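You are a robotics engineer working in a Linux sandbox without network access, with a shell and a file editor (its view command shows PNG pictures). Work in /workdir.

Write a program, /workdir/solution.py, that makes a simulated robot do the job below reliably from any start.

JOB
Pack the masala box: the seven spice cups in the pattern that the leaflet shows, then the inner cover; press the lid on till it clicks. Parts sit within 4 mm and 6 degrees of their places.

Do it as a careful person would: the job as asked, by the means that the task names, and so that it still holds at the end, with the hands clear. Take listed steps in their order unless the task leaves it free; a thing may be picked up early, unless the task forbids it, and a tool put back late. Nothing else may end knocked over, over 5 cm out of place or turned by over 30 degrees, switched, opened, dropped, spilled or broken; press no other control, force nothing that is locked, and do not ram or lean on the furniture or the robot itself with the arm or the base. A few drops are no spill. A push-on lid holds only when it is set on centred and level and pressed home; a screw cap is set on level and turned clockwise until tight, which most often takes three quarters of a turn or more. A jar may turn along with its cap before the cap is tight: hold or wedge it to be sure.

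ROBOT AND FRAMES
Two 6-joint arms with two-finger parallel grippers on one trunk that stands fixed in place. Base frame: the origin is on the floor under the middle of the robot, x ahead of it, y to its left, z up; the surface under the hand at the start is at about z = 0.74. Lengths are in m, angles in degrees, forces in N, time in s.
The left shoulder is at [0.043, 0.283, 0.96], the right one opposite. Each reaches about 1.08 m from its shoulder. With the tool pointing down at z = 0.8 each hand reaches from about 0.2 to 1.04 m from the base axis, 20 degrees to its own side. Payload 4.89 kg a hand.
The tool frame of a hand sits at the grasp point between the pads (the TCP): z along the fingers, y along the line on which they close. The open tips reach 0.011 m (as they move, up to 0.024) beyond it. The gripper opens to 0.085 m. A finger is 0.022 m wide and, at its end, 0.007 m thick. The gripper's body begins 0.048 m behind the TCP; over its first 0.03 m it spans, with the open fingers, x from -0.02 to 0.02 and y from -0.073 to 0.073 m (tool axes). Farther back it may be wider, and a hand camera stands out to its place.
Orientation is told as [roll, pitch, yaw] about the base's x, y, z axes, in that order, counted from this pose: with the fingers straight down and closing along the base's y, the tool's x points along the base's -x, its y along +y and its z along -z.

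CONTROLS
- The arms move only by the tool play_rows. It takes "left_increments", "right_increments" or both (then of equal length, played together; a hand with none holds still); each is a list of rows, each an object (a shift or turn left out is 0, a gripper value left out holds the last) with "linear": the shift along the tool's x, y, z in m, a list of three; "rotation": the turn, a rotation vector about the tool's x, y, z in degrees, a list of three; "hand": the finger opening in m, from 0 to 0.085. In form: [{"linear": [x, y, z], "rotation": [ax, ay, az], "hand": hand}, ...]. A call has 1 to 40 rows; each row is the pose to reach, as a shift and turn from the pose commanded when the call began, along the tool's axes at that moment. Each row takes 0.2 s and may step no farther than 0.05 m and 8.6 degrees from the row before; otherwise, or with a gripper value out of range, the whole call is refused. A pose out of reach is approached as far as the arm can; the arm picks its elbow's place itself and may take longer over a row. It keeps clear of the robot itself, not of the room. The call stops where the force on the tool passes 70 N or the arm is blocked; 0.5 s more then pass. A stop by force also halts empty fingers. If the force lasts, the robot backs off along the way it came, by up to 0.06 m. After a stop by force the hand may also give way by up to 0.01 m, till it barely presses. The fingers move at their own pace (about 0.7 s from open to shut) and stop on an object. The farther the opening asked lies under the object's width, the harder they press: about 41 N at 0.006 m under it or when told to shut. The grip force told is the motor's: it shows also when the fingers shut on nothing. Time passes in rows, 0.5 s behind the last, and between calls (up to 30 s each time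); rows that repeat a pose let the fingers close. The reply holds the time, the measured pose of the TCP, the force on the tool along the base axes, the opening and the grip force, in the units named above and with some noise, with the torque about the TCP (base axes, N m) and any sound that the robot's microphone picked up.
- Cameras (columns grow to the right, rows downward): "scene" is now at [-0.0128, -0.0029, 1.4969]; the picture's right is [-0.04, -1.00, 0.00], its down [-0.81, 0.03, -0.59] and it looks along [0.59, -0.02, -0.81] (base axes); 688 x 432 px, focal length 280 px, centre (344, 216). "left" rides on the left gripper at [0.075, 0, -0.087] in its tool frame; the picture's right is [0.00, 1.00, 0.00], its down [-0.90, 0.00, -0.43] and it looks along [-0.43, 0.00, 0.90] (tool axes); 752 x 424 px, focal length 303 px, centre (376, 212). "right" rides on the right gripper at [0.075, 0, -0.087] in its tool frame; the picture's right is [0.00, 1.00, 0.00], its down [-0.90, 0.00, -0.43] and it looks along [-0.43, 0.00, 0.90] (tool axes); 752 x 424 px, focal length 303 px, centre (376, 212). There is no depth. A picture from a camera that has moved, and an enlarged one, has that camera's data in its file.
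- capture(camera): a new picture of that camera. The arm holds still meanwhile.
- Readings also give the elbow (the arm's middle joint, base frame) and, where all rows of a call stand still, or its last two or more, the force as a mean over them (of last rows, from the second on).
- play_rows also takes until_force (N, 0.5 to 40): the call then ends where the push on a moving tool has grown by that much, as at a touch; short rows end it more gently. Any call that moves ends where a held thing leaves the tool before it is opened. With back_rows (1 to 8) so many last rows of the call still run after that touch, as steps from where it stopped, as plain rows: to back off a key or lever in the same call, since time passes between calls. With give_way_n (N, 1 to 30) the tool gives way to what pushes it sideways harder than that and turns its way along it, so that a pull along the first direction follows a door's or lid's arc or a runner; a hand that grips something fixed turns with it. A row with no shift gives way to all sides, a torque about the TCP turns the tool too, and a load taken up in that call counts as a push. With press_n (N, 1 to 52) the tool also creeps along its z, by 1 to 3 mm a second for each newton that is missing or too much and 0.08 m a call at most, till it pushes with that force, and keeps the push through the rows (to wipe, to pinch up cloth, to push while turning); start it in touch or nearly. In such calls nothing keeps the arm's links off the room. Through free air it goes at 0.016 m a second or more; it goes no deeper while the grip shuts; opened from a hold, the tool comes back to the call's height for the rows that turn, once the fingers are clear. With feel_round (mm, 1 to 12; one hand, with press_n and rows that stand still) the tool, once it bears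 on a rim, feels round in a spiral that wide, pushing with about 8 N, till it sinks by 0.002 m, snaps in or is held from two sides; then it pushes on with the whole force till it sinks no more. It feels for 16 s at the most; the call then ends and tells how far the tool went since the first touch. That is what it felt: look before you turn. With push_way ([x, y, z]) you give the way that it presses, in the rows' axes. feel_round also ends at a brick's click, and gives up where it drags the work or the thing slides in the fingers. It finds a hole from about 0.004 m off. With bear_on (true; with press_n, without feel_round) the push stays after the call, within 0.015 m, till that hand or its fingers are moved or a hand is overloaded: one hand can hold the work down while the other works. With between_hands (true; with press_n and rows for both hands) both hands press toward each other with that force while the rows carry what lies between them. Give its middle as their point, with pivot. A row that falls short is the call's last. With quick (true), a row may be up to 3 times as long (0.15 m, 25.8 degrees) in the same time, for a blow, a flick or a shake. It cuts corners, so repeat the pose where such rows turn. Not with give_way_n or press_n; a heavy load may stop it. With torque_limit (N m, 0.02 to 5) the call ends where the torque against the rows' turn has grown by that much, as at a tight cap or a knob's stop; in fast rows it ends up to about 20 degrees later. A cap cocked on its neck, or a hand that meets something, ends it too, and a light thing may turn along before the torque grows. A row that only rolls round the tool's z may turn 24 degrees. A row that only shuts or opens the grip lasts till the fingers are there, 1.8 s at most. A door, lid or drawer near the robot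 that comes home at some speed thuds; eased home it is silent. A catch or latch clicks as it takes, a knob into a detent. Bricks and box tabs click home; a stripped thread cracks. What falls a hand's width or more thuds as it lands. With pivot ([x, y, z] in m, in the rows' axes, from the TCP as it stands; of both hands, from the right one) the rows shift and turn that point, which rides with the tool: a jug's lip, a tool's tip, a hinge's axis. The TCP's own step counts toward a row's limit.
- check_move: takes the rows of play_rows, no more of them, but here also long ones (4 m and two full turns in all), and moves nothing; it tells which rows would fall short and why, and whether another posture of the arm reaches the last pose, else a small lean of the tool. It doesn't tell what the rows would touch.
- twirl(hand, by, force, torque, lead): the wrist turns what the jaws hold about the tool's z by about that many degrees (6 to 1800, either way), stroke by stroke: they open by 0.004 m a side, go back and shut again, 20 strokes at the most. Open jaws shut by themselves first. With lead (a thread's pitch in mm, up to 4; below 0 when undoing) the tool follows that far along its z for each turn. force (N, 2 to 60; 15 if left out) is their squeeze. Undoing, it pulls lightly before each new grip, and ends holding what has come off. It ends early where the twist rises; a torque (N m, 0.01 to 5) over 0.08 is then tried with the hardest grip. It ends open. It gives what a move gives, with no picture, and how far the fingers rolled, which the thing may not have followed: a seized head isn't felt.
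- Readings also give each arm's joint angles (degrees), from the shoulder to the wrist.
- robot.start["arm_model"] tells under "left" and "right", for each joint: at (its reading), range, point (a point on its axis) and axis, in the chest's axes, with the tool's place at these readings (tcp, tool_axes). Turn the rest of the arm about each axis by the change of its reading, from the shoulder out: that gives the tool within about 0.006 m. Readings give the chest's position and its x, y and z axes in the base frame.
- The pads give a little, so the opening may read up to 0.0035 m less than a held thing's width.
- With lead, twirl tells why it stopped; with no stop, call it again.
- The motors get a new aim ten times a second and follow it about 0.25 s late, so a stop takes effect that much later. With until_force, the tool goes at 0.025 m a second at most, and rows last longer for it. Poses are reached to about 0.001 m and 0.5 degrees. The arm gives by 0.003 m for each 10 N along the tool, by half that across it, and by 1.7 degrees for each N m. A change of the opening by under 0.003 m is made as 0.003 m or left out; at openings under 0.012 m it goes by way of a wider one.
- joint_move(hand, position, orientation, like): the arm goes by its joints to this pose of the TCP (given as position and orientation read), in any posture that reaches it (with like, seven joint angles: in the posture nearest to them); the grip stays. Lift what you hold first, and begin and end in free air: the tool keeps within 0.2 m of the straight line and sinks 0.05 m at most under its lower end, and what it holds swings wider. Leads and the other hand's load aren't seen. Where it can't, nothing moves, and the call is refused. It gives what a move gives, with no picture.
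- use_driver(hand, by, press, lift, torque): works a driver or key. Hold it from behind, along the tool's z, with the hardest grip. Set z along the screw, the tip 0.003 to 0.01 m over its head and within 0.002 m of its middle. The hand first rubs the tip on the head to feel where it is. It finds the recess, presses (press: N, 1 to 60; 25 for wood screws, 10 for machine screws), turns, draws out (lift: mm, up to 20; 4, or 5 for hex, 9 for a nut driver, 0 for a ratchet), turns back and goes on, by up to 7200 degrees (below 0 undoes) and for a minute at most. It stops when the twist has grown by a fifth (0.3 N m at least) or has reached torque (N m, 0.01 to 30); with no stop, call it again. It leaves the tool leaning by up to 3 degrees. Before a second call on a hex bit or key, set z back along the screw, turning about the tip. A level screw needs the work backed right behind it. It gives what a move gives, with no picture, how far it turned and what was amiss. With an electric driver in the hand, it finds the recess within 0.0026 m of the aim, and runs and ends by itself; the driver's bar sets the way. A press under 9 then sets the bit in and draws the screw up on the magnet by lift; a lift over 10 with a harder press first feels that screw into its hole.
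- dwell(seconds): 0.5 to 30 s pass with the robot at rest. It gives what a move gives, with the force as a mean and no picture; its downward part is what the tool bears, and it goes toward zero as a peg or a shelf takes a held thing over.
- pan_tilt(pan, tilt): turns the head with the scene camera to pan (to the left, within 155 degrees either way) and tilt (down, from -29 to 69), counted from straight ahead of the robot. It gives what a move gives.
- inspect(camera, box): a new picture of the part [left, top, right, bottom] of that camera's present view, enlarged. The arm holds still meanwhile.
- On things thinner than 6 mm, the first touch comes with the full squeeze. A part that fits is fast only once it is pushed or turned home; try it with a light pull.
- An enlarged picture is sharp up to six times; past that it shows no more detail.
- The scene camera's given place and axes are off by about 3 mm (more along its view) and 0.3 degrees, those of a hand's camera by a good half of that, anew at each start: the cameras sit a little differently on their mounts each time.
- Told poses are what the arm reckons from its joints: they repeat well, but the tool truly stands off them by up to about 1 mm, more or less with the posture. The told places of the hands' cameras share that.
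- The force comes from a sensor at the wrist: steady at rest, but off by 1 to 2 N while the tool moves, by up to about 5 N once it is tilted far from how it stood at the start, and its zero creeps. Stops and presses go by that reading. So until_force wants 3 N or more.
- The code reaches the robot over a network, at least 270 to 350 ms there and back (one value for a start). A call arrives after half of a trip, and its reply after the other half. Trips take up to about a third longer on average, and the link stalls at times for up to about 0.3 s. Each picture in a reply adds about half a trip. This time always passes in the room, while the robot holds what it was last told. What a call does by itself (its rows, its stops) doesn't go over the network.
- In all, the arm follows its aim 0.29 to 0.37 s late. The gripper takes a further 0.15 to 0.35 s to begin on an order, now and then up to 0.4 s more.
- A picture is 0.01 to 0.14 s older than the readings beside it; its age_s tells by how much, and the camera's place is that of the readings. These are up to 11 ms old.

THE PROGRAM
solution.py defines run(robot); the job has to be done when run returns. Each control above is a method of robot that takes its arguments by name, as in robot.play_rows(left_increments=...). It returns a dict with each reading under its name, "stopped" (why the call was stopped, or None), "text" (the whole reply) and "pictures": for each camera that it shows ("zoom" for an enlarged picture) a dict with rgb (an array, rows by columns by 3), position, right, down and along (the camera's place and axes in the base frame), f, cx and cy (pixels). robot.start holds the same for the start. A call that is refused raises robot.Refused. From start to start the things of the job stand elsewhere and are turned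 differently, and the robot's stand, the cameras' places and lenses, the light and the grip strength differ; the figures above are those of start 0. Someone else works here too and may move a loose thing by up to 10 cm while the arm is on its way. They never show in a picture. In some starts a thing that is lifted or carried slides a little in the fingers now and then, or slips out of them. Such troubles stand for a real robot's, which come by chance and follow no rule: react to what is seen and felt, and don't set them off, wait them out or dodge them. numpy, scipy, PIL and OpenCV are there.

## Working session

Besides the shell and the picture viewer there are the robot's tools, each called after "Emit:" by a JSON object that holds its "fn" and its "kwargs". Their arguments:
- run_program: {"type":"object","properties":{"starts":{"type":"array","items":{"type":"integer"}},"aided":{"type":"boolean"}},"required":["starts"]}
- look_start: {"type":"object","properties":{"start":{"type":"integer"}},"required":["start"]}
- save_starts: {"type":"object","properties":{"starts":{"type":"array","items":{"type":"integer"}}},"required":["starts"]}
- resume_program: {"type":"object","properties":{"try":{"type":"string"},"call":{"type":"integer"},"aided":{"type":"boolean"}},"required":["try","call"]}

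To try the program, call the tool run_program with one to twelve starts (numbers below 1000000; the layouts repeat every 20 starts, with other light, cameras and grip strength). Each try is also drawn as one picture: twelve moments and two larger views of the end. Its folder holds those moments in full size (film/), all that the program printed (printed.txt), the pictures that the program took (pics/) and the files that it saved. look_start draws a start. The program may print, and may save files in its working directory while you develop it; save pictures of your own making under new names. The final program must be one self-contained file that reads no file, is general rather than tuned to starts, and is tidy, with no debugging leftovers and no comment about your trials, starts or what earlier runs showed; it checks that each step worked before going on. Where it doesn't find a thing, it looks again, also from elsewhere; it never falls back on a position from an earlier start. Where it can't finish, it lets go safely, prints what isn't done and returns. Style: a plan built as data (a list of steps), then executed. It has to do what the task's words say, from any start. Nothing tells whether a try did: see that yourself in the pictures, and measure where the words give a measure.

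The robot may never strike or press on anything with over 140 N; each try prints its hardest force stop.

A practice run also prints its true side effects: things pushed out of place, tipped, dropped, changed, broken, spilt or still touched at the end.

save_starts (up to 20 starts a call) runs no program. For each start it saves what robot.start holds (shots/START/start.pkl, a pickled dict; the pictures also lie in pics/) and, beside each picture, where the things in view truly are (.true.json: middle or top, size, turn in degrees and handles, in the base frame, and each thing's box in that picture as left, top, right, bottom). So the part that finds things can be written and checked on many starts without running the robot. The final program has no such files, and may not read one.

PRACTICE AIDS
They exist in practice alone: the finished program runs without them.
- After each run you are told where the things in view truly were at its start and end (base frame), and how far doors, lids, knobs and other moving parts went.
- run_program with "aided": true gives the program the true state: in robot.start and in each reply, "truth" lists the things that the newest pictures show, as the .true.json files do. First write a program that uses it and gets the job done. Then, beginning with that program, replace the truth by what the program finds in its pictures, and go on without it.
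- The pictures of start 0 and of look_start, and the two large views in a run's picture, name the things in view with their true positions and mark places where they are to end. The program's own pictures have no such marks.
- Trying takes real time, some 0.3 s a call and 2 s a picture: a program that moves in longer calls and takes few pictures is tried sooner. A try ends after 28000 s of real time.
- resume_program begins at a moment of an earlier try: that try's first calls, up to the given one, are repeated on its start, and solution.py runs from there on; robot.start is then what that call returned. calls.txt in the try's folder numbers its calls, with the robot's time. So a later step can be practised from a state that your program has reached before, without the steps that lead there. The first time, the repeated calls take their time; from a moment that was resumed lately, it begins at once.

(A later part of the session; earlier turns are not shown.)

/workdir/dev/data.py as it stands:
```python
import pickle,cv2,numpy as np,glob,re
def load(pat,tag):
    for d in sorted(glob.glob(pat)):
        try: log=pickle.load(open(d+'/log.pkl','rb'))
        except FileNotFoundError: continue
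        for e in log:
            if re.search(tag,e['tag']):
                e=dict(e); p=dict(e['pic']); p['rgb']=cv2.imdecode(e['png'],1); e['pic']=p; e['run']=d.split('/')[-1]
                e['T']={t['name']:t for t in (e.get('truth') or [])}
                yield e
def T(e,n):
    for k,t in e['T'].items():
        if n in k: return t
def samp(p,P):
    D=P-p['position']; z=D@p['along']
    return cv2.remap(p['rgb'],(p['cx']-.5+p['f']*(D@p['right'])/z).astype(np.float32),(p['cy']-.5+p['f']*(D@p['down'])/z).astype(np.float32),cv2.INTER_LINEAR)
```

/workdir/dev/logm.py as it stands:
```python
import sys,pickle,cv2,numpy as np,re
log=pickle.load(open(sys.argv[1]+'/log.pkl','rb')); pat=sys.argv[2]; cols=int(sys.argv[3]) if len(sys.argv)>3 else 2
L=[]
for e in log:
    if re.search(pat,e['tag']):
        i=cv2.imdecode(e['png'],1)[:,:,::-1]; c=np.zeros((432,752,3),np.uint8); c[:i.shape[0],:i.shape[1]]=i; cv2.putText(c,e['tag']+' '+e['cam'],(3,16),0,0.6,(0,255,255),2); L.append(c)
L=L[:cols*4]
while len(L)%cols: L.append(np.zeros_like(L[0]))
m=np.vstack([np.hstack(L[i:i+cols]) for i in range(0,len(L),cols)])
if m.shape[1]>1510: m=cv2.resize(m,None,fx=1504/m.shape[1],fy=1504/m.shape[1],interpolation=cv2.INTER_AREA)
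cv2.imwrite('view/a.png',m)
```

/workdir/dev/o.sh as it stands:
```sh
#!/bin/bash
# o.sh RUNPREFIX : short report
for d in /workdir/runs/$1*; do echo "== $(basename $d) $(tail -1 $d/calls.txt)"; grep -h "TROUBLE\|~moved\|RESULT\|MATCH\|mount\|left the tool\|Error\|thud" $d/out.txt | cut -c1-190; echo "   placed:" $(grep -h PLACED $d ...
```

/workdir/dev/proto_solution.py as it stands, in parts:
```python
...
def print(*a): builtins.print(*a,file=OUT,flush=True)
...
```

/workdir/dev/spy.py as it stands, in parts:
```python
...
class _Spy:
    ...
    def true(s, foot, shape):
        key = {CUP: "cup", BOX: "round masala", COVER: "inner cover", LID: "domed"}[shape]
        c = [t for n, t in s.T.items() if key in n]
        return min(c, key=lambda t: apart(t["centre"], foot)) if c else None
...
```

View /workdir/runs/016_start3/film.png

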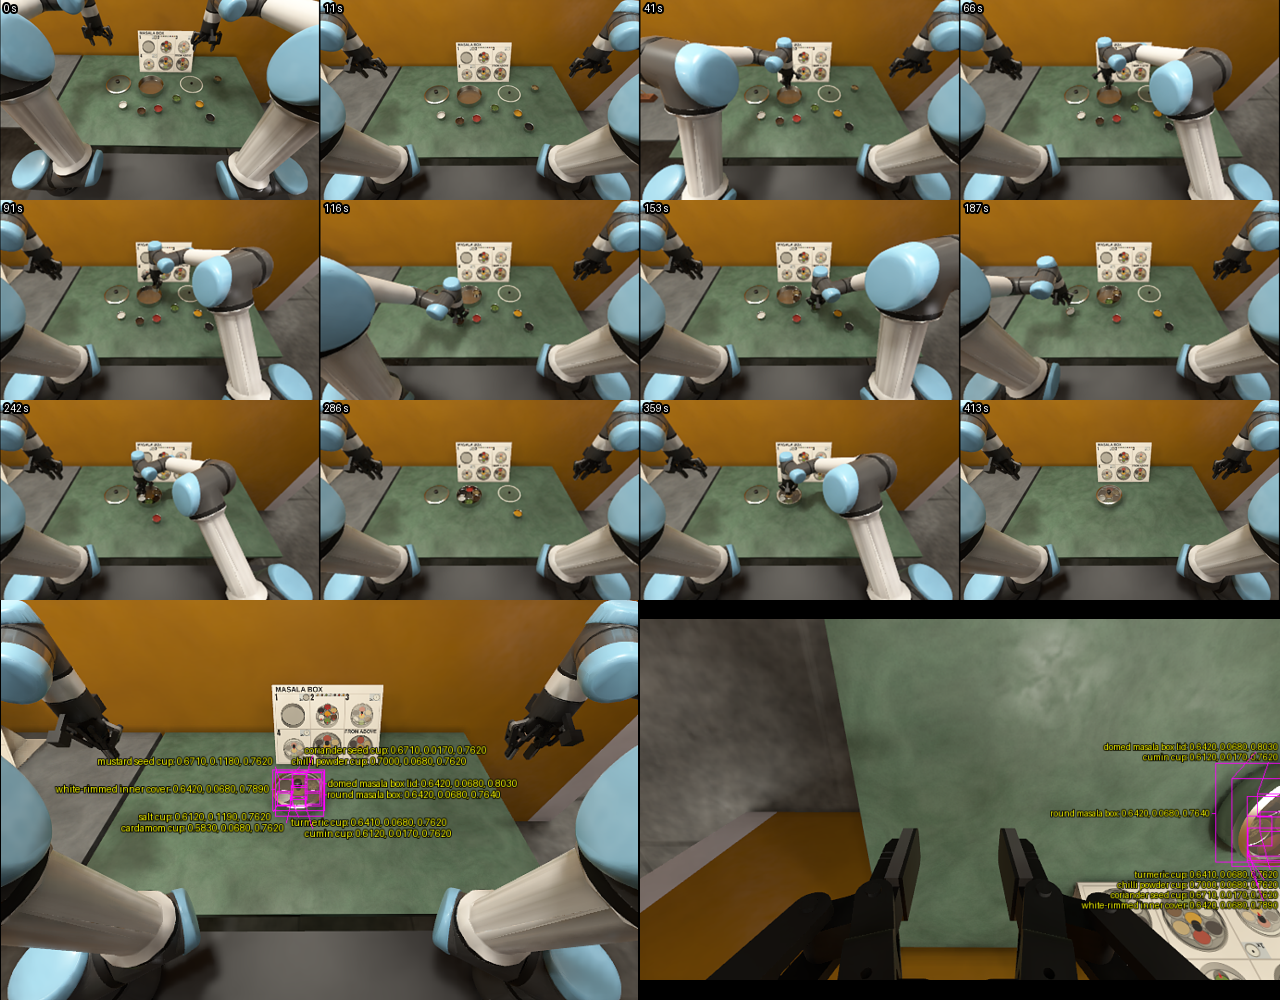

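```bash
cd /workdir && python3 - <<'E'
import json,glob,sys
for s in range(20):
    for f in glob.glob(f'shots/{s}/pics/*scene*.true.json'):
        d=json.load(open(f)); print(s,[ (t['name'][:9],t['yaw']) for t in d['things'] if 'cup' not in t['name']],[k for k in d if k not in('things','time_s')],end='\n')
sys.path.insert(0,'dev')
from data import *
E=list(load('runs/016_start3','.'))
a=[e for e in E if 'read_leaflet' in e['tag']][-1]['pic']['rgb']
b=[e for e in E if 'gauge' in e['tag']][0]['pic']['rgb']
print(a.shape,b.shape)
a=cv2.resize(a,None,fx=1100/a.shape[1],fy=1100/a.shape[1],interpolation=cv2.INTER_CUBIC); b=cv2.resize(b,None,fx=1100/b.shape[1],fy=1100/b.shape[1])
cv2.imwrite('view/a.png',np.vstack([a,b])[:,:,::-1])
E
```

```text
0 [('round mas', -94.0), ('white-rim', -93.0), ('domed mas', -70.0), ('masala bo', -89.0)] []
1 [('round mas', -90.0), ('white-rim', -92.0), ('domed mas', -90.0)] []
2 [('round mas', -80.0), ('white-rim', -101.0), ('domed mas', -84.0), ('masala bo', -89.0)] []
3 [('round mas', -9.0), ('white-rim', 105.0), ('domed mas', 178.0), ('masala bo', -90.0)] []
4 [('round mas', -88.0), ('white-rim', 0.0), ('domed mas', -89.0)] []
5 [('round mas', -93.0), ('white-rim', -80.0), ('domed mas', -105.0), ('masala bo', -88.0)] []
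6 [('round mas', -91.0), ('white-rim', -93.0), ('domed mas', -109.0), ('masala bo', -89.0)] []
7 [('round mas', -94.0), ('white-rim', -163.0), ('domed mas', -90.0), ('masala bo', -92.0)] []
8 [('round mas', -90.0), ('white-rim', 155.0), ('domed mas', -88.0), ('masala bo', -90.0)] []
9 [('round mas', -90.0), ('white-rim', -91.0), ('domed mas', -7.0)] []
10 [('round mas', -85.0), ('white-rim', 92.0), ('domed mas', -88.0)] []
11 [('round mas', -91.0), ('white-rim', -92.0), ('domed mas', -104.0)] []
12 [('round mas', 9.0), ('white-rim', -85.0), ('domed mas', -81.0)] []
13 [('round mas', -87.0), ('white-rim', -101.0), ('domed mas', 172.0), ('masala bo', -90.0)] []
14 [('round mas', -88.0), ('white-rim', -78.0), ('domed mas', -86.0)] []
15 [('round mas', 81.0), ('white-rim', -175.0), ('domed mas', -89.0), ('masala bo', -90.0)] []
16 [('round mas', -89.0), ('white-rim', 3.0), ('domed mas', -109.0)] []
17 [('round mas', -90.0), ('white-rim', -81.0), ('domed mas', 87.0)] []
18 [('round mas', -92.0), ('white-rim', -108.0), ('domed mas', -95.0), ('masala bo', -90.0)] []
19 [('round mas', -82.0), ('white-rim', -100.0), ('domed mas', -91.0)] []
(432, 688, 3) (424, 752, 3)
```

View /workdir/view/a.png

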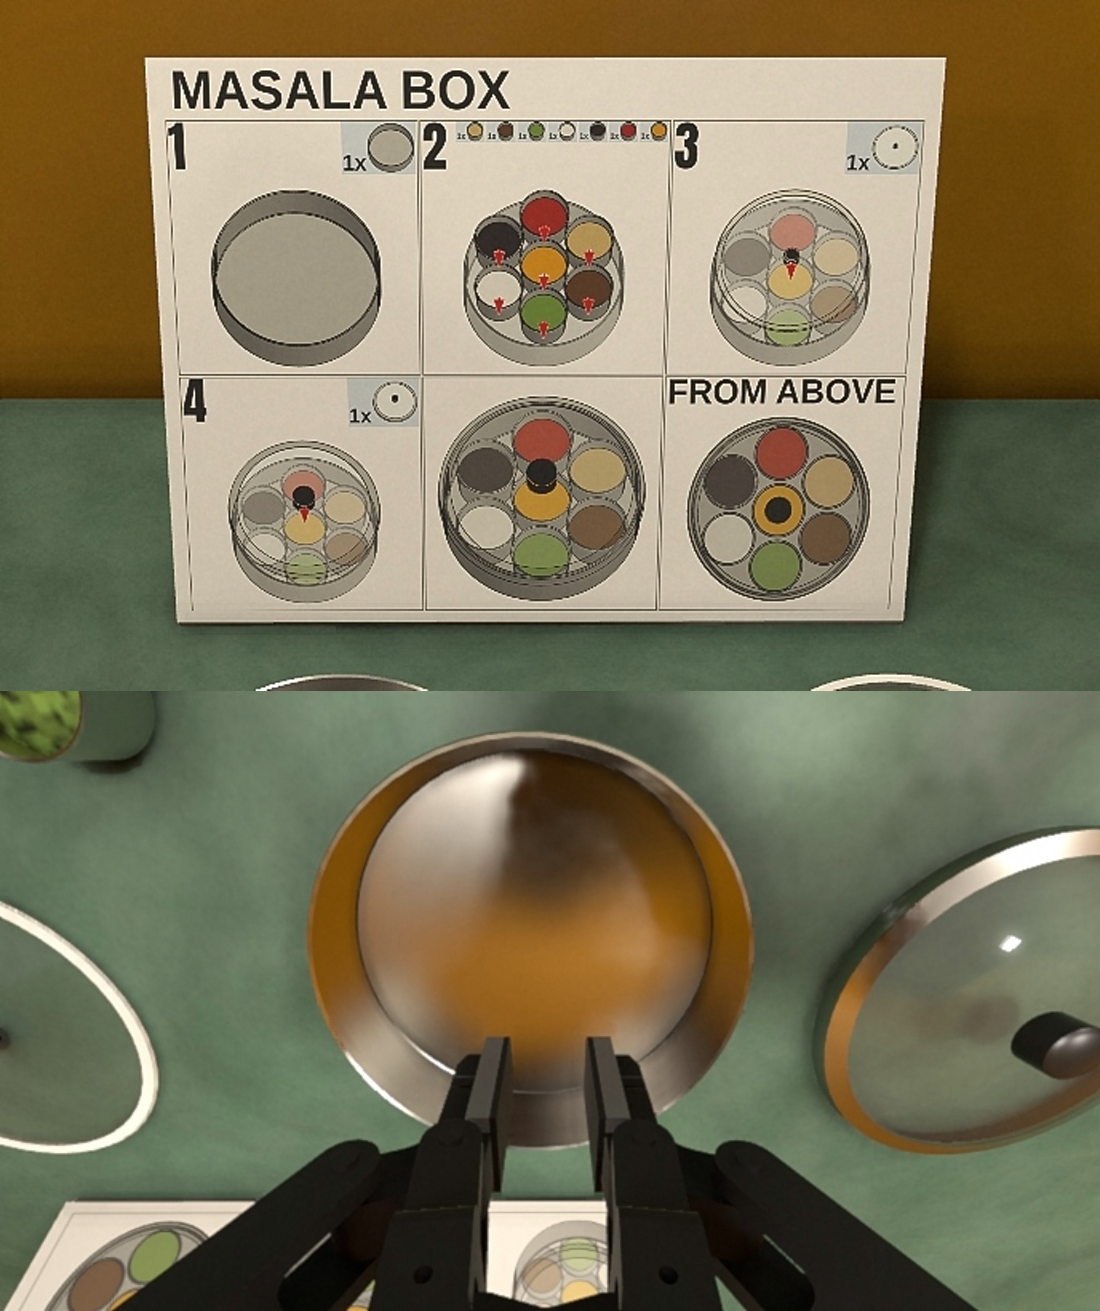

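Emit:
{"fn": "run_program", "kwargs": {"starts": [8,9,11,12,13,14,15,16,17,18,19], "aided": true}}

```text
start 8: the program ran to its end; ended at 399 s after 190 calls; force stops 0; side effects: none; picture: runs/017_start8/film.png
truly, at the start (base frame, m): round masala box middle [0.727, -0.043, 0.764], turned -90.0 degrees; turmeric cup middle [0.543, -0.074, 0.758], turned -117.0 degrees; chilli powder cup middle [0.47, 0.025, 0.758], turned -94.0 degrees; mustard seed cup middle [0.652, -0.197, 0.758], turned -53.0 degrees; salt cup middle [0.547, 0.169, 0.758], turned 154.0 degrees; cardamom cup middle [0.577, 0.056, 0.758], turned -27.0 degrees; cumin cup middle [0.633, 0.336, 0.758], turned -166.0 degrees; coriander seed cup middle [0.546, -0.427, 0.758], turned -144.0 degrees; white-rimmed inner cover middle [0.757, -0.383, 0.749], turned 155.0 degrees; domed masala box lid middle [0.754, 0.176, 0.763], turned -88.0 degrees; masala box leaflet middle [0.974, -0.04, 0.873], turned -90.0 degrees
truly, at the end (base frame, m): round masala box middle [0.727, -0.043, 0.764], turned -90.0 degrees; turmeric cup middle [0.727, -0.042, 0.762], turned -118.0 degrees; chilli powder cup middle [0.786, -0.042, 0.762], turned -93.0 degrees; mustard seed cup middle [0.757, 0.007, 0.762], turned 7.0 degrees; salt cup middle [0.699, 0.008, 0.762], turned 93.0 degrees; cardamom cup middle [0.67, -0.043, 0.762], turned -27.0 degrees; cumin cup middle [0.699, -0.093, 0.762], turned -106.0 degrees; coriander seed cup middle [0.757, -0.093, 0.762], turned 158.0 degrees; white-rimmed inner cover middle [0.728, -0.043, 0.789], turned 155.0 degrees; domed masala box lid middle [0.727, -0.043, 0.804], turned -88.0 degrees
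set cup no. 1 in its place: the cup no. 1 has been moved
The box is packed and its lid has clicked home.

start 9: the program ran to its end; ended at 456 s after 211 calls; force stops 0; side effects: none; picture: runs/017_start9/film.png
truly, at the start (base frame, m): round masala box middle [0.73, 0.01, 0.764], turned -90.0 degrees; turmeric cup middle [0.594, -0.418, 0.758], turned -113.0 degrees; chilli powder cup middle [0.509, 0.087, 0.758], turned 152.0 degrees; mustard seed cup middle [0.598, -0.278, 0.758], turned 71.0 degrees; salt cup middle [0.636, 0.147, 0.758], turned -89.0 degrees; cardamom cup middle [0.555, -0.078, 0.758], turned -123.0 degrees; cumin cup middle [0.567, 0.278, 0.758], turned 172.0 degrees; coriander seed cup middle [0.849, -0.386, 0.758], turned 125.0 degrees; white-rimmed inner cover middle [0.807, -0.194, 0.749], turned -91.0 degrees; domed masala box lid middle [0.796, 0.239, 0.763], turned -7.0 degrees
truly, at the end (base frame, m): round masala box middle [0.73, 0.01, 0.764], turned -90.0 degrees; turmeric cup middle [0.73, 0.009, 0.762], turned -114.0 degrees; chilli powder cup middle [0.787, 0.009, 0.762], turned 165.0 degrees; mustard seed cup middle [0.759, 0.061, 0.762], turned 132.0 degrees; salt cup middle [0.701, 0.061, 0.762], turned -150.0 degrees; cardamom cup middle [0.672, 0.01, 0.762], turned -123.0 degrees; cumin cup middle [0.701, -0.041, 0.762], turned -127.0 degrees; coriander seed cup middle [0.76, -0.041, 0.762], turned 64.0 degrees; white-rimmed inner cover middle [0.731, 0.01, 0.789], turned -91.0 degrees; domed masala box lid middle [0.73, 0.01, 0.804], turned -6.0 degrees
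gauge the right hand: the looks at the box do not agree
set cup no. 6 in its place: the cup no. 6 has been moved
The box is packed and its lid has clicked home.

start 11: the program ran to its end; ended at 406 s after 189 calls; force stops 0; side effects: none; picture: runs/017_start11/film.png
truly, at the start (base frame, m): round masala box middle [0.679, -0.002, 0.764], turned -91.0 degrees; turmeric cup middle [0.818, -0.025, 0.758], turned 86.0 degrees; chilli powder cup middle [0.531, 0.005, 0.758], turned 125.0 degrees; mustard seed cup middle [0.439, -0.041, 0.758], turned -110.0 degrees; salt cup middle [0.403, 0.157, 0.758], turned 13.0 degrees; cardamom cup middle [0.575, -0.311, 0.758], turned 165.0 degrees; cumin cup middle [0.563, 0.232, 0.758], turned 100.0 degrees; coriander seed cup middle [0.758, -0.398, 0.758], turned -101.0 degrees; white-rimmed inner cover middle [0.746, -0.232, 0.749], turned -92.0 degrees; domed masala box lid middle [0.728, 0.261, 0.763], turned -104.0 degrees
truly, at the end (base frame, m): round masala box middle [0.679, -0.002, 0.764], turned -91.0 degrees; turmeric cup middle [0.679, -0.002, 0.762], turned 87.0 degrees; chilli powder cup middle [0.737, -0.002, 0.762], turned 125.0 degrees; mustard seed cup middle [0.708, 0.048, 0.762], turned -50.0 degrees; salt cup middle [0.65, 0.048, 0.762], turned -47.0 degrees; cardamom cup middle [0.621, -0.003, 0.762], turned 166.0 degrees; cumin cup middle [0.65, -0.053, 0.762], turned 160.0 degrees; coriander seed cup middle [0.709, -0.054, 0.762], turned -160.0 degrees; white-rimmed inner cover middle [0.679, -0.003, 0.789], turned -92.0 degrees; domed masala box lid middle [0.679, -0.002, 0.803], turned -104.0 degrees
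The box is packed and its lid has clicked home.

start 12: the program ran to its end; ended at 408 s after 187 calls; force stops 0; side effects: none; picture: runs/017_start12/film.png
truly, at the start (base frame, m): round masala box middle [0.714, -0.097, 0.764], turned 9.0 degrees; turmeric cup middle [0.446, -0.414, 0.758], turned -4.0 degrees; chilli powder cup middle [0.549, -0.115, 0.758], turned 134.0 degrees; mustard seed cup middle [0.547, -0.274, 0.758], turned -58.0 degrees; salt cup middle [0.515, 0.224, 0.758], turned -175.0 degrees; cardamom cup middle [0.705, -0.497, 0.758], turned -85.0 degrees; cumin cup middle [0.698, 0.312, 0.758], turned 108.0 degrees; coriander seed cup middle [0.533, -0.425, 0.758], turned 4.0 degrees; white-rimmed inner cover middle [0.726, -0.327, 0.749], turned -85.0 degrees; domed masala box lid middle [0.753, 0.138, 0.763], turned -81.0 degrees
truly, at the end (base frame, m): round masala box middle [0.714, -0.096, 0.764], turned 9.0 degrees; turmeric cup middle [0.714, -0.096, 0.762], turned -4.0 degrees; chilli powder cup middle [0.772, -0.097, 0.762], turned 134.0 degrees; mustard seed cup middle [0.743, -0.046, 0.762], turned 1.0 degrees; salt cup middle [0.686, -0.047, 0.762], turned 125.0 degrees; cardamom cup middle [0.656, -0.096, 0.762], turned -85.0 degrees; cumin cup middle [0.685, -0.148, 0.762], turned 168.0 degrees; coriander seed cup middle [0.743, -0.147, 0.762], turned -57.0 degrees; white-rimmed inner cover middle [0.714, -0.097, 0.789], turned -85.0 degrees; domed masala box lid middle [0.714, -0.097, 0.804], turned -81.0 degrees
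The box is packed and its lid has clicked home.

start 13: the program ran to its end; ended at 420 s after 187 calls; force stops 0; side effects: none; picture: runs/017_start13/film.png
truly, at the start (base frame, m): round masala box middle [0.675, -0.093, 0.764], turned -87.0 degrees; turmeric cup middle [0.473, -0.235, 0.758], turned 151.0 degrees; chilli powder cup middle [0.494, 0.328, 0.758], turned 87.0 degrees; mustard seed cup middle [0.536, -0.377, 0.758], turned 58.0 degrees; salt cup middle [0.8, 0.059, 0.758], turned -154.0 degrees; cardamom cup middle [0.504, -0.055, 0.758], turned 0.0 degrees; cumin cup middle [0.429, 0.193, 0.758], turned 131.0 degrees; coriander seed cup middle [0.578, -0.531, 0.758], turned 52.0 degrees; white-rimmed inner cover middle [0.745, -0.342, 0.749], turned -101.0 degrees; domed masala box lid middle [0.752, 0.241, 0.763], turned 172.0 degrees; masala box leaflet middle [0.973, -0.084, 0.873], turned -90.0 degrees
truly, at the end (base frame, m): round masala box middle [0.675, -0.093, 0.764], turned -87.0 degrees; turmeric cup middle [0.674, -0.094, 0.762], turned 150.0 degrees; chilli powder cup middle [0.732, -0.093, 0.762], turned 87.0 degrees; mustard seed cup middle [0.703, -0.043, 0.762], turned 118.0 degrees; salt cup middle [0.645, -0.043, 0.762], turned 149.0 degrees; cardamom cup middle [0.617, -0.093, 0.762], turned 0.0 degrees; cumin cup middle [0.646, -0.144, 0.762], turned -171.0 degrees; coriander seed cup middle [0.704, -0.143, 0.762], turned -7.0 degrees; white-rimmed inner cover middle [0.676, -0.093, 0.789], turned -103.0 degrees; domed masala box lid middle [0.675, -0.093, 0.804], turned 172.0 degrees
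The box is packed and its lid has clicked home.

start 14: the program ran to its end; ended at 428 s after 191 calls; force stops 0; side effects: none; picture: runs/017_start14/film.png
truly, at the start (base frame, m): round masala box middle [0.678, -0.028, 0.764], turned -88.0 degrees; turmeric cup middle [0.476, -0.338, 0.758], turned -113.0 degrees; chilli powder cup middle [0.511, 0.014, 0.758], turned 168.0 degrees; mustard seed cup middle [0.452, -0.443, 0.758], turned 108.0 degrees; salt cup middle [0.682, 0.39, 0.758], turned 57.0 degrees; cardamom cup middle [0.543, -0.249, 0.758], turned 6.0 degrees; cumin cup middle [0.442, 0.213, 0.758], turned -37.0 degrees; coriander seed cup middle [0.75, -0.427, 0.758], turned -53.0 degrees; white-rimmed inner cover middle [0.717, -0.244, 0.749], turned -78.0 degrees; domed masala box lid middle [0.712, 0.193, 0.763], turned -86.0 degrees
truly, at the end (base frame, m): round masala box middle [0.678, -0.028, 0.764], turned -88.0 degrees; turmeric cup middle [0.677, -0.027, 0.762], turned -114.0 degrees; chilli powder cup middle [0.736, -0.028, 0.762], turned 168.0 degrees; mustard seed cup middle [0.707, 0.023, 0.762], turned 168.0 degrees; salt cup middle [0.648, 0.022, 0.762], turned -3.0 degrees; cardamom cup middle [0.619, -0.027, 0.762], turned 5.0 degrees; cumin cup middle [0.649, -0.078, 0.762], turned 23.0 degrees; coriander seed cup middle [0.706, -0.078, 0.762], turned -114.0 degrees; white-rimmed inner cover middle [0.678, -0.027, 0.789], turned -77.0 degrees; domed masala box lid middle [0.678, -0.028, 0.804], turned -86.0 degrees
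The box is packed and its lid has clicked home.

start 15: the program ran to its end; ended at 386 s after 183 calls; force stops 0; side effects: none; picture: runs/017_start15/film.png
truly, at the start (base frame, m): round masala box middle [0.709, -0.161, 0.764], turned 81.0 degrees; turmeric cup middle [0.532, -0.26, 0.758], turned -29.0 degrees; chilli powder cup middle [0.603, 0.128, 0.758], turned 26.0 degrees; mustard seed cup middle [0.415, -0.367, 0.758], turned -41.0 degrees; salt cup middle [0.498, 0.258, 0.758], turned 78.0 degrees; cardamom cup middle [0.519, -0.354, 0.758], turned -18.0 degrees; cumin cup middle [0.496, -0.046, 0.758], turned 47.0 degrees; coriander seed cup middle [0.733, -0.608, 0.758], turned 180.0 degrees; white-rimmed inner cover middle [0.732, -0.383, 0.749], turned -175.0 degrees; domed masala box lid middle [0.753, 0.071, 0.763], turned -89.0 degrees; masala box leaflet middle [0.966, -0.152, 0.873], turned -90.0 degrees
truly, at the end (base frame, m): round masala box middle [0.709, -0.161, 0.764], turned 81.0 degrees; turmeric cup middle [0.71, -0.162, 0.762], turned -29.0 degrees; chilli powder cup middle [0.768, -0.162, 0.762], turned 26.0 degrees; mustard seed cup middle [0.739, -0.111, 0.762], turned 20.0 degrees; salt cup middle [0.681, -0.111, 0.762], turned 18.0 degrees; cardamom cup middle [0.652, -0.162, 0.762], turned -18.0 degrees; cumin cup middle [0.68, -0.212, 0.762], turned 106.0 degrees; coriander seed cup middle [0.74, -0.212, 0.762], turned 120.0 degrees; white-rimmed inner cover middle [0.711, -0.162, 0.789], turned -175.0 degrees; domed masala box lid middle [0.709, -0.161, 0.804], turned -89.0 degrees
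The box is packed and its lid has clicked home.

start 16: the program ran to its end; ended at 434 s after 195 calls; force stops 0; side effects: none; picture: runs/017_start16/film.png
truly, at the start (base frame, m): round masala box middle [0.638, 0.064, 0.764], turned -89.0 degrees; turmeric cup middle [0.558, -0.122, 0.758], turned -39.0 degrees; chilli powder cup middle [0.553, 0.251, 0.758], turned -153.0 degrees; mustard seed cup middle [0.532, -0.31, 0.758], turned -139.0 degrees; salt cup middle [0.408, 0.075, 0.758], turned 94.0 degrees; cardamom cup middle [0.692, -0.095, 0.758], turned -119.0 degrees; cumin cup middle [0.739, 0.422, 0.758], turned -40.0 degrees; coriander seed cup middle [0.448, -0.066, 0.758], turned -174.0 degrees; white-rimmed inner cover middle [0.75, -0.25, 0.749], turned 3.0 degrees; domed masala box lid middle [0.534, 0.472, 0.763], turned -109.0 degrees
truly, at the end (base frame, m): round masala box middle [0.638, 0.064, 0.764], turned -89.0 degrees; turmeric cup middle [0.638, 0.062, 0.762], turned -39.0 degrees; chilli powder cup middle [0.696, 0.063, 0.762], turned -152.0 degrees; mustard seed cup middle [0.667, 0.113, 0.762], turned -80.0 degrees; salt cup middle [0.609, 0.113, 0.762], turned 34.0 degrees; cardamom cup middle [0.58, 0.063, 0.762], turned -119.0 degrees; cumin cup middle [0.608, 0.013, 0.762], turned 20.0 degrees; coriander seed cup middle [0.667, 0.012, 0.762], turned 124.0 degrees; white-rimmed inner cover middle [0.637, 0.062, 0.789], turned 4.0 degrees; domed masala box lid middle [0.637, 0.063, 0.804], turned -109.0 degrees
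The box is packed and its lid has clicked home.

start 17: the program ran to its end; ended at 415 s after 194 calls; force stops 0; side effects: none; picture: runs/017_start17/film.png
truly, at the start (base frame, m): round masala box middle [0.764, -0.048, 0.764], turned -90.0 degrees; turmeric cup middle [0.581, -0.262, 0.758], turned 19.0 degrees; chilli powder cup middle [0.601, -0.033, 0.758], turned 31.0 degrees; mustard seed cup middle [0.468, -0.264, 0.758], turned 138.0 degrees; salt cup middle [0.573, 0.28, 0.758], turned -2.0 degrees; cardamom cup middle [0.522, -0.398, 0.758], turned -94.0 degrees; cumin cup middle [0.565, 0.064, 0.758], turned 37.0 degrees; coriander seed cup middle [0.743, -0.521, 0.758], turned -61.0 degrees; white-rimmed inner cover middle [0.765, -0.297, 0.749], turned -81.0 degrees; domed masala box lid middle [0.739, 0.219, 0.763], turned 87.0 degrees
truly, at the end (base frame, m): round masala box middle [0.764, -0.048, 0.764], turned -90.0 degrees; turmeric cup middle [0.764, -0.048, 0.762], turned 20.0 degrees; chilli powder cup middle [0.822, -0.048, 0.762], turned 31.0 degrees; mustard seed cup middle [0.793, 0.001, 0.762], turned -162.0 degrees; salt cup middle [0.736, 0.001, 0.762], turned -61.0 degrees; cardamom cup middle [0.706, -0.049, 0.762], turned -93.0 degrees; cumin cup middle [0.735, -0.098, 0.762], turned 92.0 degrees; coriander seed cup middle [0.795, -0.098, 0.762], turned -120.0 degrees; white-rimmed inner cover middle [0.764, -0.048, 0.789], turned -81.0 degrees; domed masala box lid middle [0.764, -0.048, 0.804], turned 87.0 degrees
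set cup no. 2 in its place: the cup no. 2 has been moved
The box is packed and its lid has clicked home.

start 18: the program ran to its end; ended at 424 s after 194 calls; force stops 0; side effects: none; picture: runs/017_start18/film.png
truly, at the start (base frame, m): round masala box middle [0.65, -0.038, 0.764], turned -92.0 degrees; turmeric cup middle [0.428, -0.257, 0.758], turned -160.0 degrees; chilli powder cup middle [0.487, -0.018, 0.758], turned -53.0 degrees; mustard seed cup middle [0.447, -0.472, 0.758], turned 130.0 degrees; salt cup middle [0.514, 0.397, 0.758], turned 152.0 degrees; cardamom cup middle [0.379, -0.05, 0.758], turned 93.0 degrees; cumin cup middle [0.447, 0.145, 0.758], turned -99.0 degrees; coriander seed cup middle [0.527, -0.281, 0.758], turned 97.0 degrees; white-rimmed inner cover middle [0.702, -0.292, 0.749], turned -108.0 degrees; domed masala box lid middle [0.703, 0.188, 0.763], turned -95.0 degrees; masala box leaflet middle [0.926, -0.013, 0.873], turned -90.0 degrees
truly, at the end (base frame, m): round masala box middle [0.65, -0.038, 0.764], turned -92.0 degrees; turmeric cup middle [0.65, -0.039, 0.762], turned -160.0 degrees; chilli powder cup middle [0.708, -0.039, 0.762], turned -54.0 degrees; mustard seed cup middle [0.678, 0.012, 0.762], turned -170.0 degrees; salt cup middle [0.621, 0.013, 0.762], turned 91.0 degrees; cardamom cup middle [0.592, -0.038, 0.762], turned 92.0 degrees; cumin cup middle [0.621, -0.089, 0.762], turned -40.0 degrees; coriander seed cup middle [0.679, -0.089, 0.762], turned 37.0 degrees; white-rimmed inner cover middle [0.651, -0.039, 0.789], turned -108.0 degrees; domed masala box lid middle [0.65, -0.038, 0.803], turned -95.0 degrees
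lay the inner cover on the cups: the inner cover has been moved
The box is packed and its lid has clicked home.

start 19: the program ran to its end; ended at 413 s after 191 calls; force stops 0; side effects: none; picture: runs/017_start19/film.png
truly, at the start (base frame, m): round masala box middle [0.74, 0.014, 0.764], turned -82.0 degrees; turmeric cup middle [0.585, -0.245, 0.758], turned -90.0 degrees; chilli powder cup middle [0.417, 0.047, 0.758], turned 89.0 degrees; mustard seed cup middle [0.496, -0.242, 0.758], turned 97.0 degrees; salt cup middle [0.523, 0.328, 0.758], turned -85.0 degrees; cardamom cup middle [0.499, -0.144, 0.758], turned 153.0 degrees; cumin cup middle [0.542, -0.007, 0.758], turned -122.0 degrees; coriander seed cup middle [0.82, -0.445, 0.758], turned -107.0 degrees; white-rimmed inner cover middle [0.734, -0.218, 0.749], turned -100.0 degrees; domed masala box lid middle [0.721, 0.264, 0.763], turned -91.0 degrees
truly, at the end (base frame, m): round masala box middle [0.741, 0.014, 0.764], turned -82.0 degrees; turmeric cup middle [0.741, 0.014, 0.762], turned -89.0 degrees; chilli powder cup middle [0.8, 0.012, 0.762], turned 89.0 degrees; mustard seed cup middle [0.77, 0.064, 0.762], turned 158.0 degrees; salt cup middle [0.713, 0.065, 0.762], turned -145.0 degrees; cardamom cup middle [0.683, 0.013, 0.762], turned 153.0 degrees; cumin cup middle [0.711, -0.036, 0.762], turned -60.0 degrees; coriander seed cup middle [0.771, -0.038, 0.762], turned -167.0 degrees; white-rimmed inner cover middle [0.742, 0.013, 0.789], turned -100.0 degrees; domed masala box lid middle [0.741, 0.014, 0.803], turned -91.0 degrees
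The box is packed and its lid has clicked home.
```

```bash
cd /workdir && dev/o.sh 017 | grep -v "placed\|mount"
```

```text
== 017_start11 189 406.1 s play_rows
   MATCH [6 3 4 1 5 0 2] margin 0.91 2 0
   MATCH [0 1 2 3 4 5 6] margin 0.85 2 0
RESULT chil 0.0/0 cori 2.0/0 cumi 0.8/0 card 1.0/0 salt 0.2/0 must 0.2/0 turm 0.0/0 whit 1.0/0 dome 0.0/0 [0.78, 0.826]
== 017_start12 187 407.5 s play_rows
   MATCH [6 4 5 1 3 2 0] margin 0.85 2 0
   MATCH [0 1 2 3 4 5 6] margin 0.79 2 0
RESULT chil 1.0/0 cori 0.8/0 cumi 1.8/0 card 0.0/0 salt 1.6/0 must 0.2/0 turm 0.0/0 whit 1.0/0 dome 1.0/0 [0.781, 0.827]
== 017_start13 187 419.4 s play_rows
   MATCH [6 4 5 0 2 1 3] margin 0.85 2 0
   MATCH [0 1 2 3 4 5 6] margin 0.84 2 0
RESULT chil 1.0/0 cori 0.2/0 cumi 0.8/0 card 0.0/0 salt 1.0/0 must 1.0/0 turm 1.4/0 whit 1.0/0 dome 0.0/0 [0.781, 0.827]
== 017_start14 191 428.1 s play_rows
   MATCH [3 5 6 2 4 0 1] margin 0.85 2 0
   MATCH [0 1 2 3 4 5 6] margin 0.84 2 0
RESULT chil 0.0/0 cori 1.0/0 cumi 0.2/0 card 1.4/0 salt 1.0/0 must 0.8/0 turm 1.4/0 whit 1.0/0 dome 0.0/0 [0.781, 0.827]
== 017_start15 183 385.6 s play_rows
   MATCH [6 4 5 2 3 1 0] margin 0.84 2 0
   MATCH [0 1 2 3 4 5 6] margin 0.79 2 0
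RESULT chil 1.4/0 cori 2.1/0 cumi 0.8/0 card 1.4/0 salt 1.0/0 must 1.0/0 turm 1.4/0 whit 2.2/0 dome 0.0/0 [0.781, 0.827]
== 017_start16 195 433.9 s play_rows
   MATCH [6 2 5 1 4 3 0] margin 0.75 2 0
   MATCH [0 1 2 3 4 5 6] margin 0.80 2 0
RESULT chil 1.0/0 cori 1.8/0 cumi 1.3/0 card 1.0/0 salt 1.2/0 must 1.2/0 turm 2.0/0 whit 2.2/0 dome 1.4/0 [0.781, 0.827]
== 017_start17 194 414.5 s play_rows
   MATCH [5 3 6 2 4 0 1] margin 0.88 2 0
   ~moved cumin cup [0.565, 0.064, 0.758] [0.554, 0.123, 0.758] 37.0 31.0 0
TROUBLE set cup no. 2 in its place the cup no. 2 has been moved
   MATCH [0 1 2 3 4 5 6] margin 0.84 2 0
RESULT chil 0.0/0 cori 2.0/0 cumi 0.2/0 card 1.0/0 salt 1.6/0 must 1.2/0 turm 0.0/0 whit 0.0/0 dome 0.0/0 [0.781, 0.827]
== 017_start18 194 424.1 s play_rows
   MATCH [6 4 5 2 3 0 1] margin 0.86 2 0
   MATCH [0 1 2 3 4 5 6] margin 0.79 2 0
   ~moved white-rimmed inner cover [0.702, -0.292, 0.749] [0.642, -0.29, 0.75] -108.0 -107.0 0
   ~moved white-rimmed inner cover [0.642, -0.29, 0.75] [0.607, -0.289, 0.749] -107.0 -107.0 0
TROUBLE lay the inner cover on the cups the inner cover has been moved
RESULT chil 1.0/0 cori 0.8/0 cumi 0.8/0 card 0.0/0 salt 0.8/0 must 1.0/0 turm 1.0/0 whit 1.4/0 dome 0.0/0 [0.78, 0.826]
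== 017_start19 191 413.0 s play_rows
   MATCH [5 3 6 2 4 0 1] margin 0.92 2 0
   MATCH [0 1 2 3 4 5 6] margin 0.85 2 0
RESULT chil 2.2/0 cori 2.0/0 cumi 1.0/0 card 1.0/0 salt 1.3/0 must 0.2/0 turm 0.0/0 whit 1.4/0 dome 0.0/0 [0.78, 0.826]
== 017_start8 190 399.2 s play_rows
   MATCH [5 4 6 2 3 1 0] margin 0.77 2 0
   ~moved coriander seed cup [0.546, -0.427, 0.758] [0.473, -0.38, 0.758] -144.0 -141.0 0
TROUBLE set cup no. 1 in its place the cup no. 1 has been moved
   MATCH [0 1 2 3 4 5 6] margin 0.80 2 0
RESULT chil 1.4/0 cori 1.0/0 cumi 1.0/0 card 1.0/0 salt 1.3/0 must 1.0/0 turm 1.0/0 whit 1.0/0 dome 0.0/0 [0.781, 0.827]
== 017_start9 211 456.1 s play_rows
   MATCH [5 4 6 2 3 1 0] margin 0.86 2 0
TROUBLE gauge the right hand the looks at the box do not agree
   ~moved chilli powder cup [0.509, 0.087, 0.758] [0.467, 0.135, 0.758] 152.0 164.0 0
   ~moved chilli powder cup [0.467, 0.135, 0.758] [0.45, 0.155, 0.758] 164.0 165.0 0
TROUBLE set cup no. 6 in its place the cup no. 6 has been moved
   MATCH [0 1 2 3 4 5 6] margin 0.85 2 0
RESULT chil 1.4/0 cori 1.3/0 cumi 0.8/0 card 0.0/0 salt 0.8/0 must 0.8/0 turm 1.0/0 whit 1.0/0 dome 0.0/0 [0.781, 0.827]
```

```bash
cd /workdir && grep -l "left the tool" runs/*/out.txt runs/*/printed.txt; grep -h -B6 -A8 "left the tool" runs/*/out.txt | cut -c1-260 | head -40; sed -n '/gauge the right/,/mount \[.*\n/p' runs/017_start9/out.txt | head -24 | cut -c1-200
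```

```text
runs/008_start10/out.txt
   set t 304.9 [0.8245, 0.0048, 0.8093] [0.0, 0.1, -0.1] F [-0.2, -0.2, 0.4] M [-0.01, -0.04, 0.01] op 0.018 g 20.5 stop stopped in row 13 (right hand): the force on the tool change
["stopped in row 13 (right hand): the force on the tool changed by as much as was asked; the commanded pose now lies on the row's line, as far along as the tool got"]
([0.824, 0.005, 0.789], 0, [0.78, 0.799])
([0.824, 0.005, 0.789], 0, [0.78, 0.799]) ([0.824, 0.005, 0.764], 0, [0.74, 0.789])
touch domed t 329.5 [0.8086, 0.2498, 0.7855] [0.0, 0.2, 0.1] F [0.1, -0.3, 0.3] M [0.05, 0.04, 0.02] op 0.0504 g 0.0 stop 
grip t 332.8 [0.8083, 0.25, 0.7898] [0.0, -0.2, 0.0] F [-0.5, -0.1, 0.8] M [0.27, 0.05, 0.04] op 0.0281 g 20.8 stop 
['stopped in row 5 (left hand): the held thing left the tool; the commanded pose is now the measured one']
held t 334.5 [0.8083, 0.25, 0.8595] [0.0, 0.0, 0.1] F [-0.4, -0.6, 0.2] M [0.09, -0.03, -0.01] op 0.0 g 16.7 stop 
[]
domed left off [ -1.3   0.  -96.5] [-16.7 245.3 -96.4] ([0.807, 0.25, 0.763], 0, [0.74, 0.786])
STEP #20 43.1s gauge the right hand
      see #23 box sup 0.77 at [0.731, 0.0115, 0.7356] tilt 0.0 err [ 1.   1.5 -3.9] true tilt 0 0.1s
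   #25 63.0s creep<gauge [0.7317, 0.0121, 0.7672] [-0.1, 0.1, 0.1] F [-0.1, -0.1, 1.0] M [0.04, 0.0, 0.01] 0.022 ['stopped in row 31 (right hand): the force on the tool changed by as mu']
      see #28 box sup 0.94 at [0.7306, 0.0092, 0.7353] tilt 0.0 err [ 0.6 -0.8 -4.2] true tilt 0 0.1s
      see #30 box sup 0.75 at [0.7294, 0.0121, 0.7368] tilt 0.0 err [-0.6  2.1 -2.7] true tilt 0 0.1s
TROUBLE gauge the right hand the looks at the box do not agree
   mount [0. 0. 0.] 0.74
STEP #30 75.1s make safe
STEP #30 75.1s gauge the right hand
      see #32 box sup 0.79 at [0.7309, 0.0114, 0.7354] tilt 0.0 err [ 0.9  1.4 -4.1] true tilt 0 0.1s
   #34 88.7s creep<gauge [0.7311, 0.0116, 0.7674] [0.2, 0.0, -0.3] F [0.3, 0.0, 1.1] M [0.05, 0.04, 0.01] 0.0224 ['stopped in row 31 (right hand): the force on the tool changed by as mu']
      see #37 box sup 0.96 at [0.7307, 0.0092, 0.7356] tilt 0.0 err [ 0.7 -0.8 -3.9] true tilt 0 0.1s
      see #39 box sup 0.67 at [0.7294, 0.0123, 0.7365] tilt 0.0 err [-0.6  2.3 -3. ] true tilt 0 0.1s
   mount [ 1.8 -0.8 -3.8] 0.7396
STEP #39 100.7s set cup no. 1 in its place
      see #41 cup sup 0.96 at [0.8478, -0.3845, 0.7396] tilt 0.0 err [-1.2  1.5 -0.4] true tilt 0 0.1s
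      see #43 cup held sup 0.97 at [0.8483, -0.3846, 0.7391] tilt 0.0 err [-0.7  1.4 -0.9] true tilt 0 0.0s
   #44 111.0s creep<pick<pack [0.8481, -0.384, 0.7935] [0.4, 0.1, 0.1] F [0.0, 0.2, 1.4] M [-0.01, -0.03, 0.03] 0.022 []
      see #47 cup held sup 0.94 at [0.8473, -0.3842, 0.8047] tilt 0.2 err [-0.7  1.8 -0.3] true tilt 1 0.0s
      see #49 cup held sup 0.92 at [0.7586, -0.0379, 0.8038] tilt 0.1 err [-1.4  1.1 -0.2] true tilt 1 0.0s
      see #49 box sup 0.86 at [0.7293, 0.0103, 0.739] tilt 0.0 err [-0.7  0.3 -0.5] true tilt 0 0.1s
      see #51 cup held sup 0.94 at [0.7585, -0.0407, 0.8035] tilt 0.5 err [-0.5  0.5 -0.5] true tilt 1 0.0s
      see #51 box sup 0.90 at [0.7291, 0.0102, 0.739] tilt 0.0 err [-0.9  0.2 -0.5] true tilt 0 0.1s
   #52 129.0s creep<set_in<pack [0.7589, -0.0395, 0.7977] [-0.2, -0.3, -60.4] F [0.4, -0.1, 0.7] M [0.05, 0.04, 0.0] 0.0403 []
```

```bash
cd /workdir && python3 - <<'E'
import glob,re,numpy as np
rows={}
for f in sorted(glob.glob('runs/01[67]*/out.txt')):
    for l in open(f):
        m=re.match(r'\s+see #(\d+) (\w+)( held)? sup ([\d.]+) at \[(.*?)\] tilt ([\d.]+) err \[(.*?)\] true tilt (\d+)',l)
        if m:
            rows.setdefault(m[2]+(m[3] or ''),[]).append((float(m[4]),*map(float,m[7].split()),float(m[6]),float(m[8]),f.split('/')[1],m[1]))
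        elif 'NONE' in l: print(f.split('/')[1],l.strip())
for k,R in rows.items():
    a=np.array([r[:6] for r in R],float); e=np.hypot(a[:,1],a[:,2])
    print(k,len(R),'sup min',np.sort(a[:,0])[:3],'xy max',np.sort(e)[-3:].round(1),'z',a[:,3].min(),a[:,3].max(),'tilt',a[:,4].max(),'true',np.sort(a[:,5])[-4:],R[e.argmax()][6:])
E
grep -h "snap" runs/01[67]*/out.txt | cut -c1-60 | awk '{print $3}' | sort | uniq -c
```

```text
016_start3 see #83 cup held NONE 0.0s
016_start7 see #34 cup held NONE 0.0s
017_start17 see #51 cup held NONE 0.0s
017_start18 see #148 cover held NONE 0.0s
017_start8 see #34 cup held NONE 0.0s
017_start9 see #130 cup held NONE 0.0s
box 485 sup min [0.67 0.67 0.69] xy max [3.6 3.6 3.7] z -4.2 4.3 tilt 0.0 true [0. 0. 0. 0.] ('016_start3', '13')
cup 376 sup min [0.57 0.58 0.59] xy max [2.  2.  2.1] z -0.8 1.0 tilt 0.0 true [0. 0. 0. 0.] ('017_start16', '97')
cup held 427 sup min [0.68 0.7  0.71] xy max [2.8 2.9 2.9] z -3.2 3.1 tilt 0.6 true [2. 2. 2. 2.] ('017_start16', '144')
cover 36 sup min [0.77 0.81 0.86] xy max [1.8 1.8 3. ] z -1.2 1.2 tilt 5.0 true [0. 0. 0. 0.] ('017_start18', '153')
cover held 55 sup min [0.8  0.81 0.81] xy max [1.8 1.8 1.9] z -1.3 1.3 tilt 0.9 true [1. 1. 1. 1.] ('017_start19', '161')
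lid 68 sup min [0.81 0.84 0.84] xy max [1.6 1.6 1.6] z -0.6 1.4 tilt 1.0 true [0. 0. 0. 0.] ('016_start10', '195')
lid held 52 sup min [0.88 0.88 0.88] xy max [1.5 1.5 1.7] z -0.9 1.2 tilt 0.7 true [1. 1. 1. 1.] ('017_start16', '182')
      1 creep<press_lid
      7 press<press_lid
      9 set_opening<let_go<set_in<pack
```

```bash
cd /workdir && sed -n '/lay the inner/,/set the lid/p' runs/017_start18/out.txt | cut -c1-200; python3 dev/logm.py 017_start18 '^(146|148|153|155) ' 2
```

```text
STEP #142 316.4s lay the inner cover on the cups
      see #144 box sup 0.91 at [0.6499, -0.0383, 0.7401] tilt 0.0 err [-0.1 -0.3  0.6] true tilt 0 0.1s
      see #146 cover sup 0.96 at [0.7018, -0.2916, 0.7398] tilt 0.3 err [-0.2  0.3  0.3] true tilt 0 0.3s
   ~moved white-rimmed inner cover [0.702, -0.292, 0.749] [0.642, -0.29, 0.75] -108.0 -107.0 0
   ~moved white-rimmed inner cover [0.642, -0.29, 0.75] [0.607, -0.289, 0.749] -107.0 -107.0 0
      see #148 cover held NONE 0.0s
TROUBLE lay the inner cover on the cups the inner cover has been moved
STEP #148 327.7s make safe
STEP #149 330.4s lay the inner cover on the cups
      see #151 box sup 0.90 at [0.65, -0.0383, 0.7402] tilt 0.0 err [-0.  -0.3  0.7] true tilt 0 0.1s
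      see #153 cover sup 0.95 at [0.6092, -0.2887, 0.7401] tilt 5.0 err [3.  0.2 0.5] true tilt 0 0.3s
      see #155 cover sup 0.97 at [0.6068, -0.2883, 0.7397] tilt 0.1 err [-0.2  0.7  0.2] true tilt 0 0.3s
      see #157 cover held sup 0.88 at [0.6069, -0.2888, 0.7399] tilt 0.8 err [-0.2  0.1  0.4] true tilt 0 0.0s
   #158 346.1s creep<pick<pack [0.6067, -0.2884, 0.7692] [0.0, 0.1, 0.0] F [-0.5, -0.4, 0.6] M [0.04, -0.06, 0.01] 0.0396 []
      see #161 cover held sup 0.88 at [0.6073, -0.2881, 0.8042] tilt 0.4 err [ 0.3 -0.1 -0.3] true tilt 0 0.1s
      see #163 cover held sup 0.84 at [0.6504, -0.0384, 0.8043] tilt 0.5 err [-0.6 -0.5 -0.2] true tilt 0 0.1s
   #164 358.6s creep<set_in<pack [0.6504, -0.0385, 0.809] [0.1, 0.2, 0.0] F [-0.7, -0.1, 0.8] M [-0.04, -0.13, 0.02] 0.0177 ['stopped in row 14 (right hand): the force on the tool changed by as mu']
      see #167 box sup 0.98 at [0.6498, -0.0382, 0.7401] tilt 0.0 err [-0.2 -0.2  0.6] true tilt 0 0.1s
      see #167 cover sup 0.87 at [0.6504, -0.0384, 0.7795] tilt 0.4 err [ 0.3  0.6 -0. ] true tilt 0 0.2s
STEP #167 362.1s set the lid onTraceback (most recent call last):
  File "/workdir/dev/logm.py", line 2, in <module>
    log=pickle.load(open(sys.argv[1]+'/log.pkl','rb')); pat=sys.argv[2]; cols=int(sys.argv[3]) if len(sys.argv)>3 else 2
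                    ~~~~^^^^^^^^^^^^^^^^^^^^^^^^^^^^^
FileNotFoundError: [Errno 2] No such file or directory: '017_start18/log.pkl'
```

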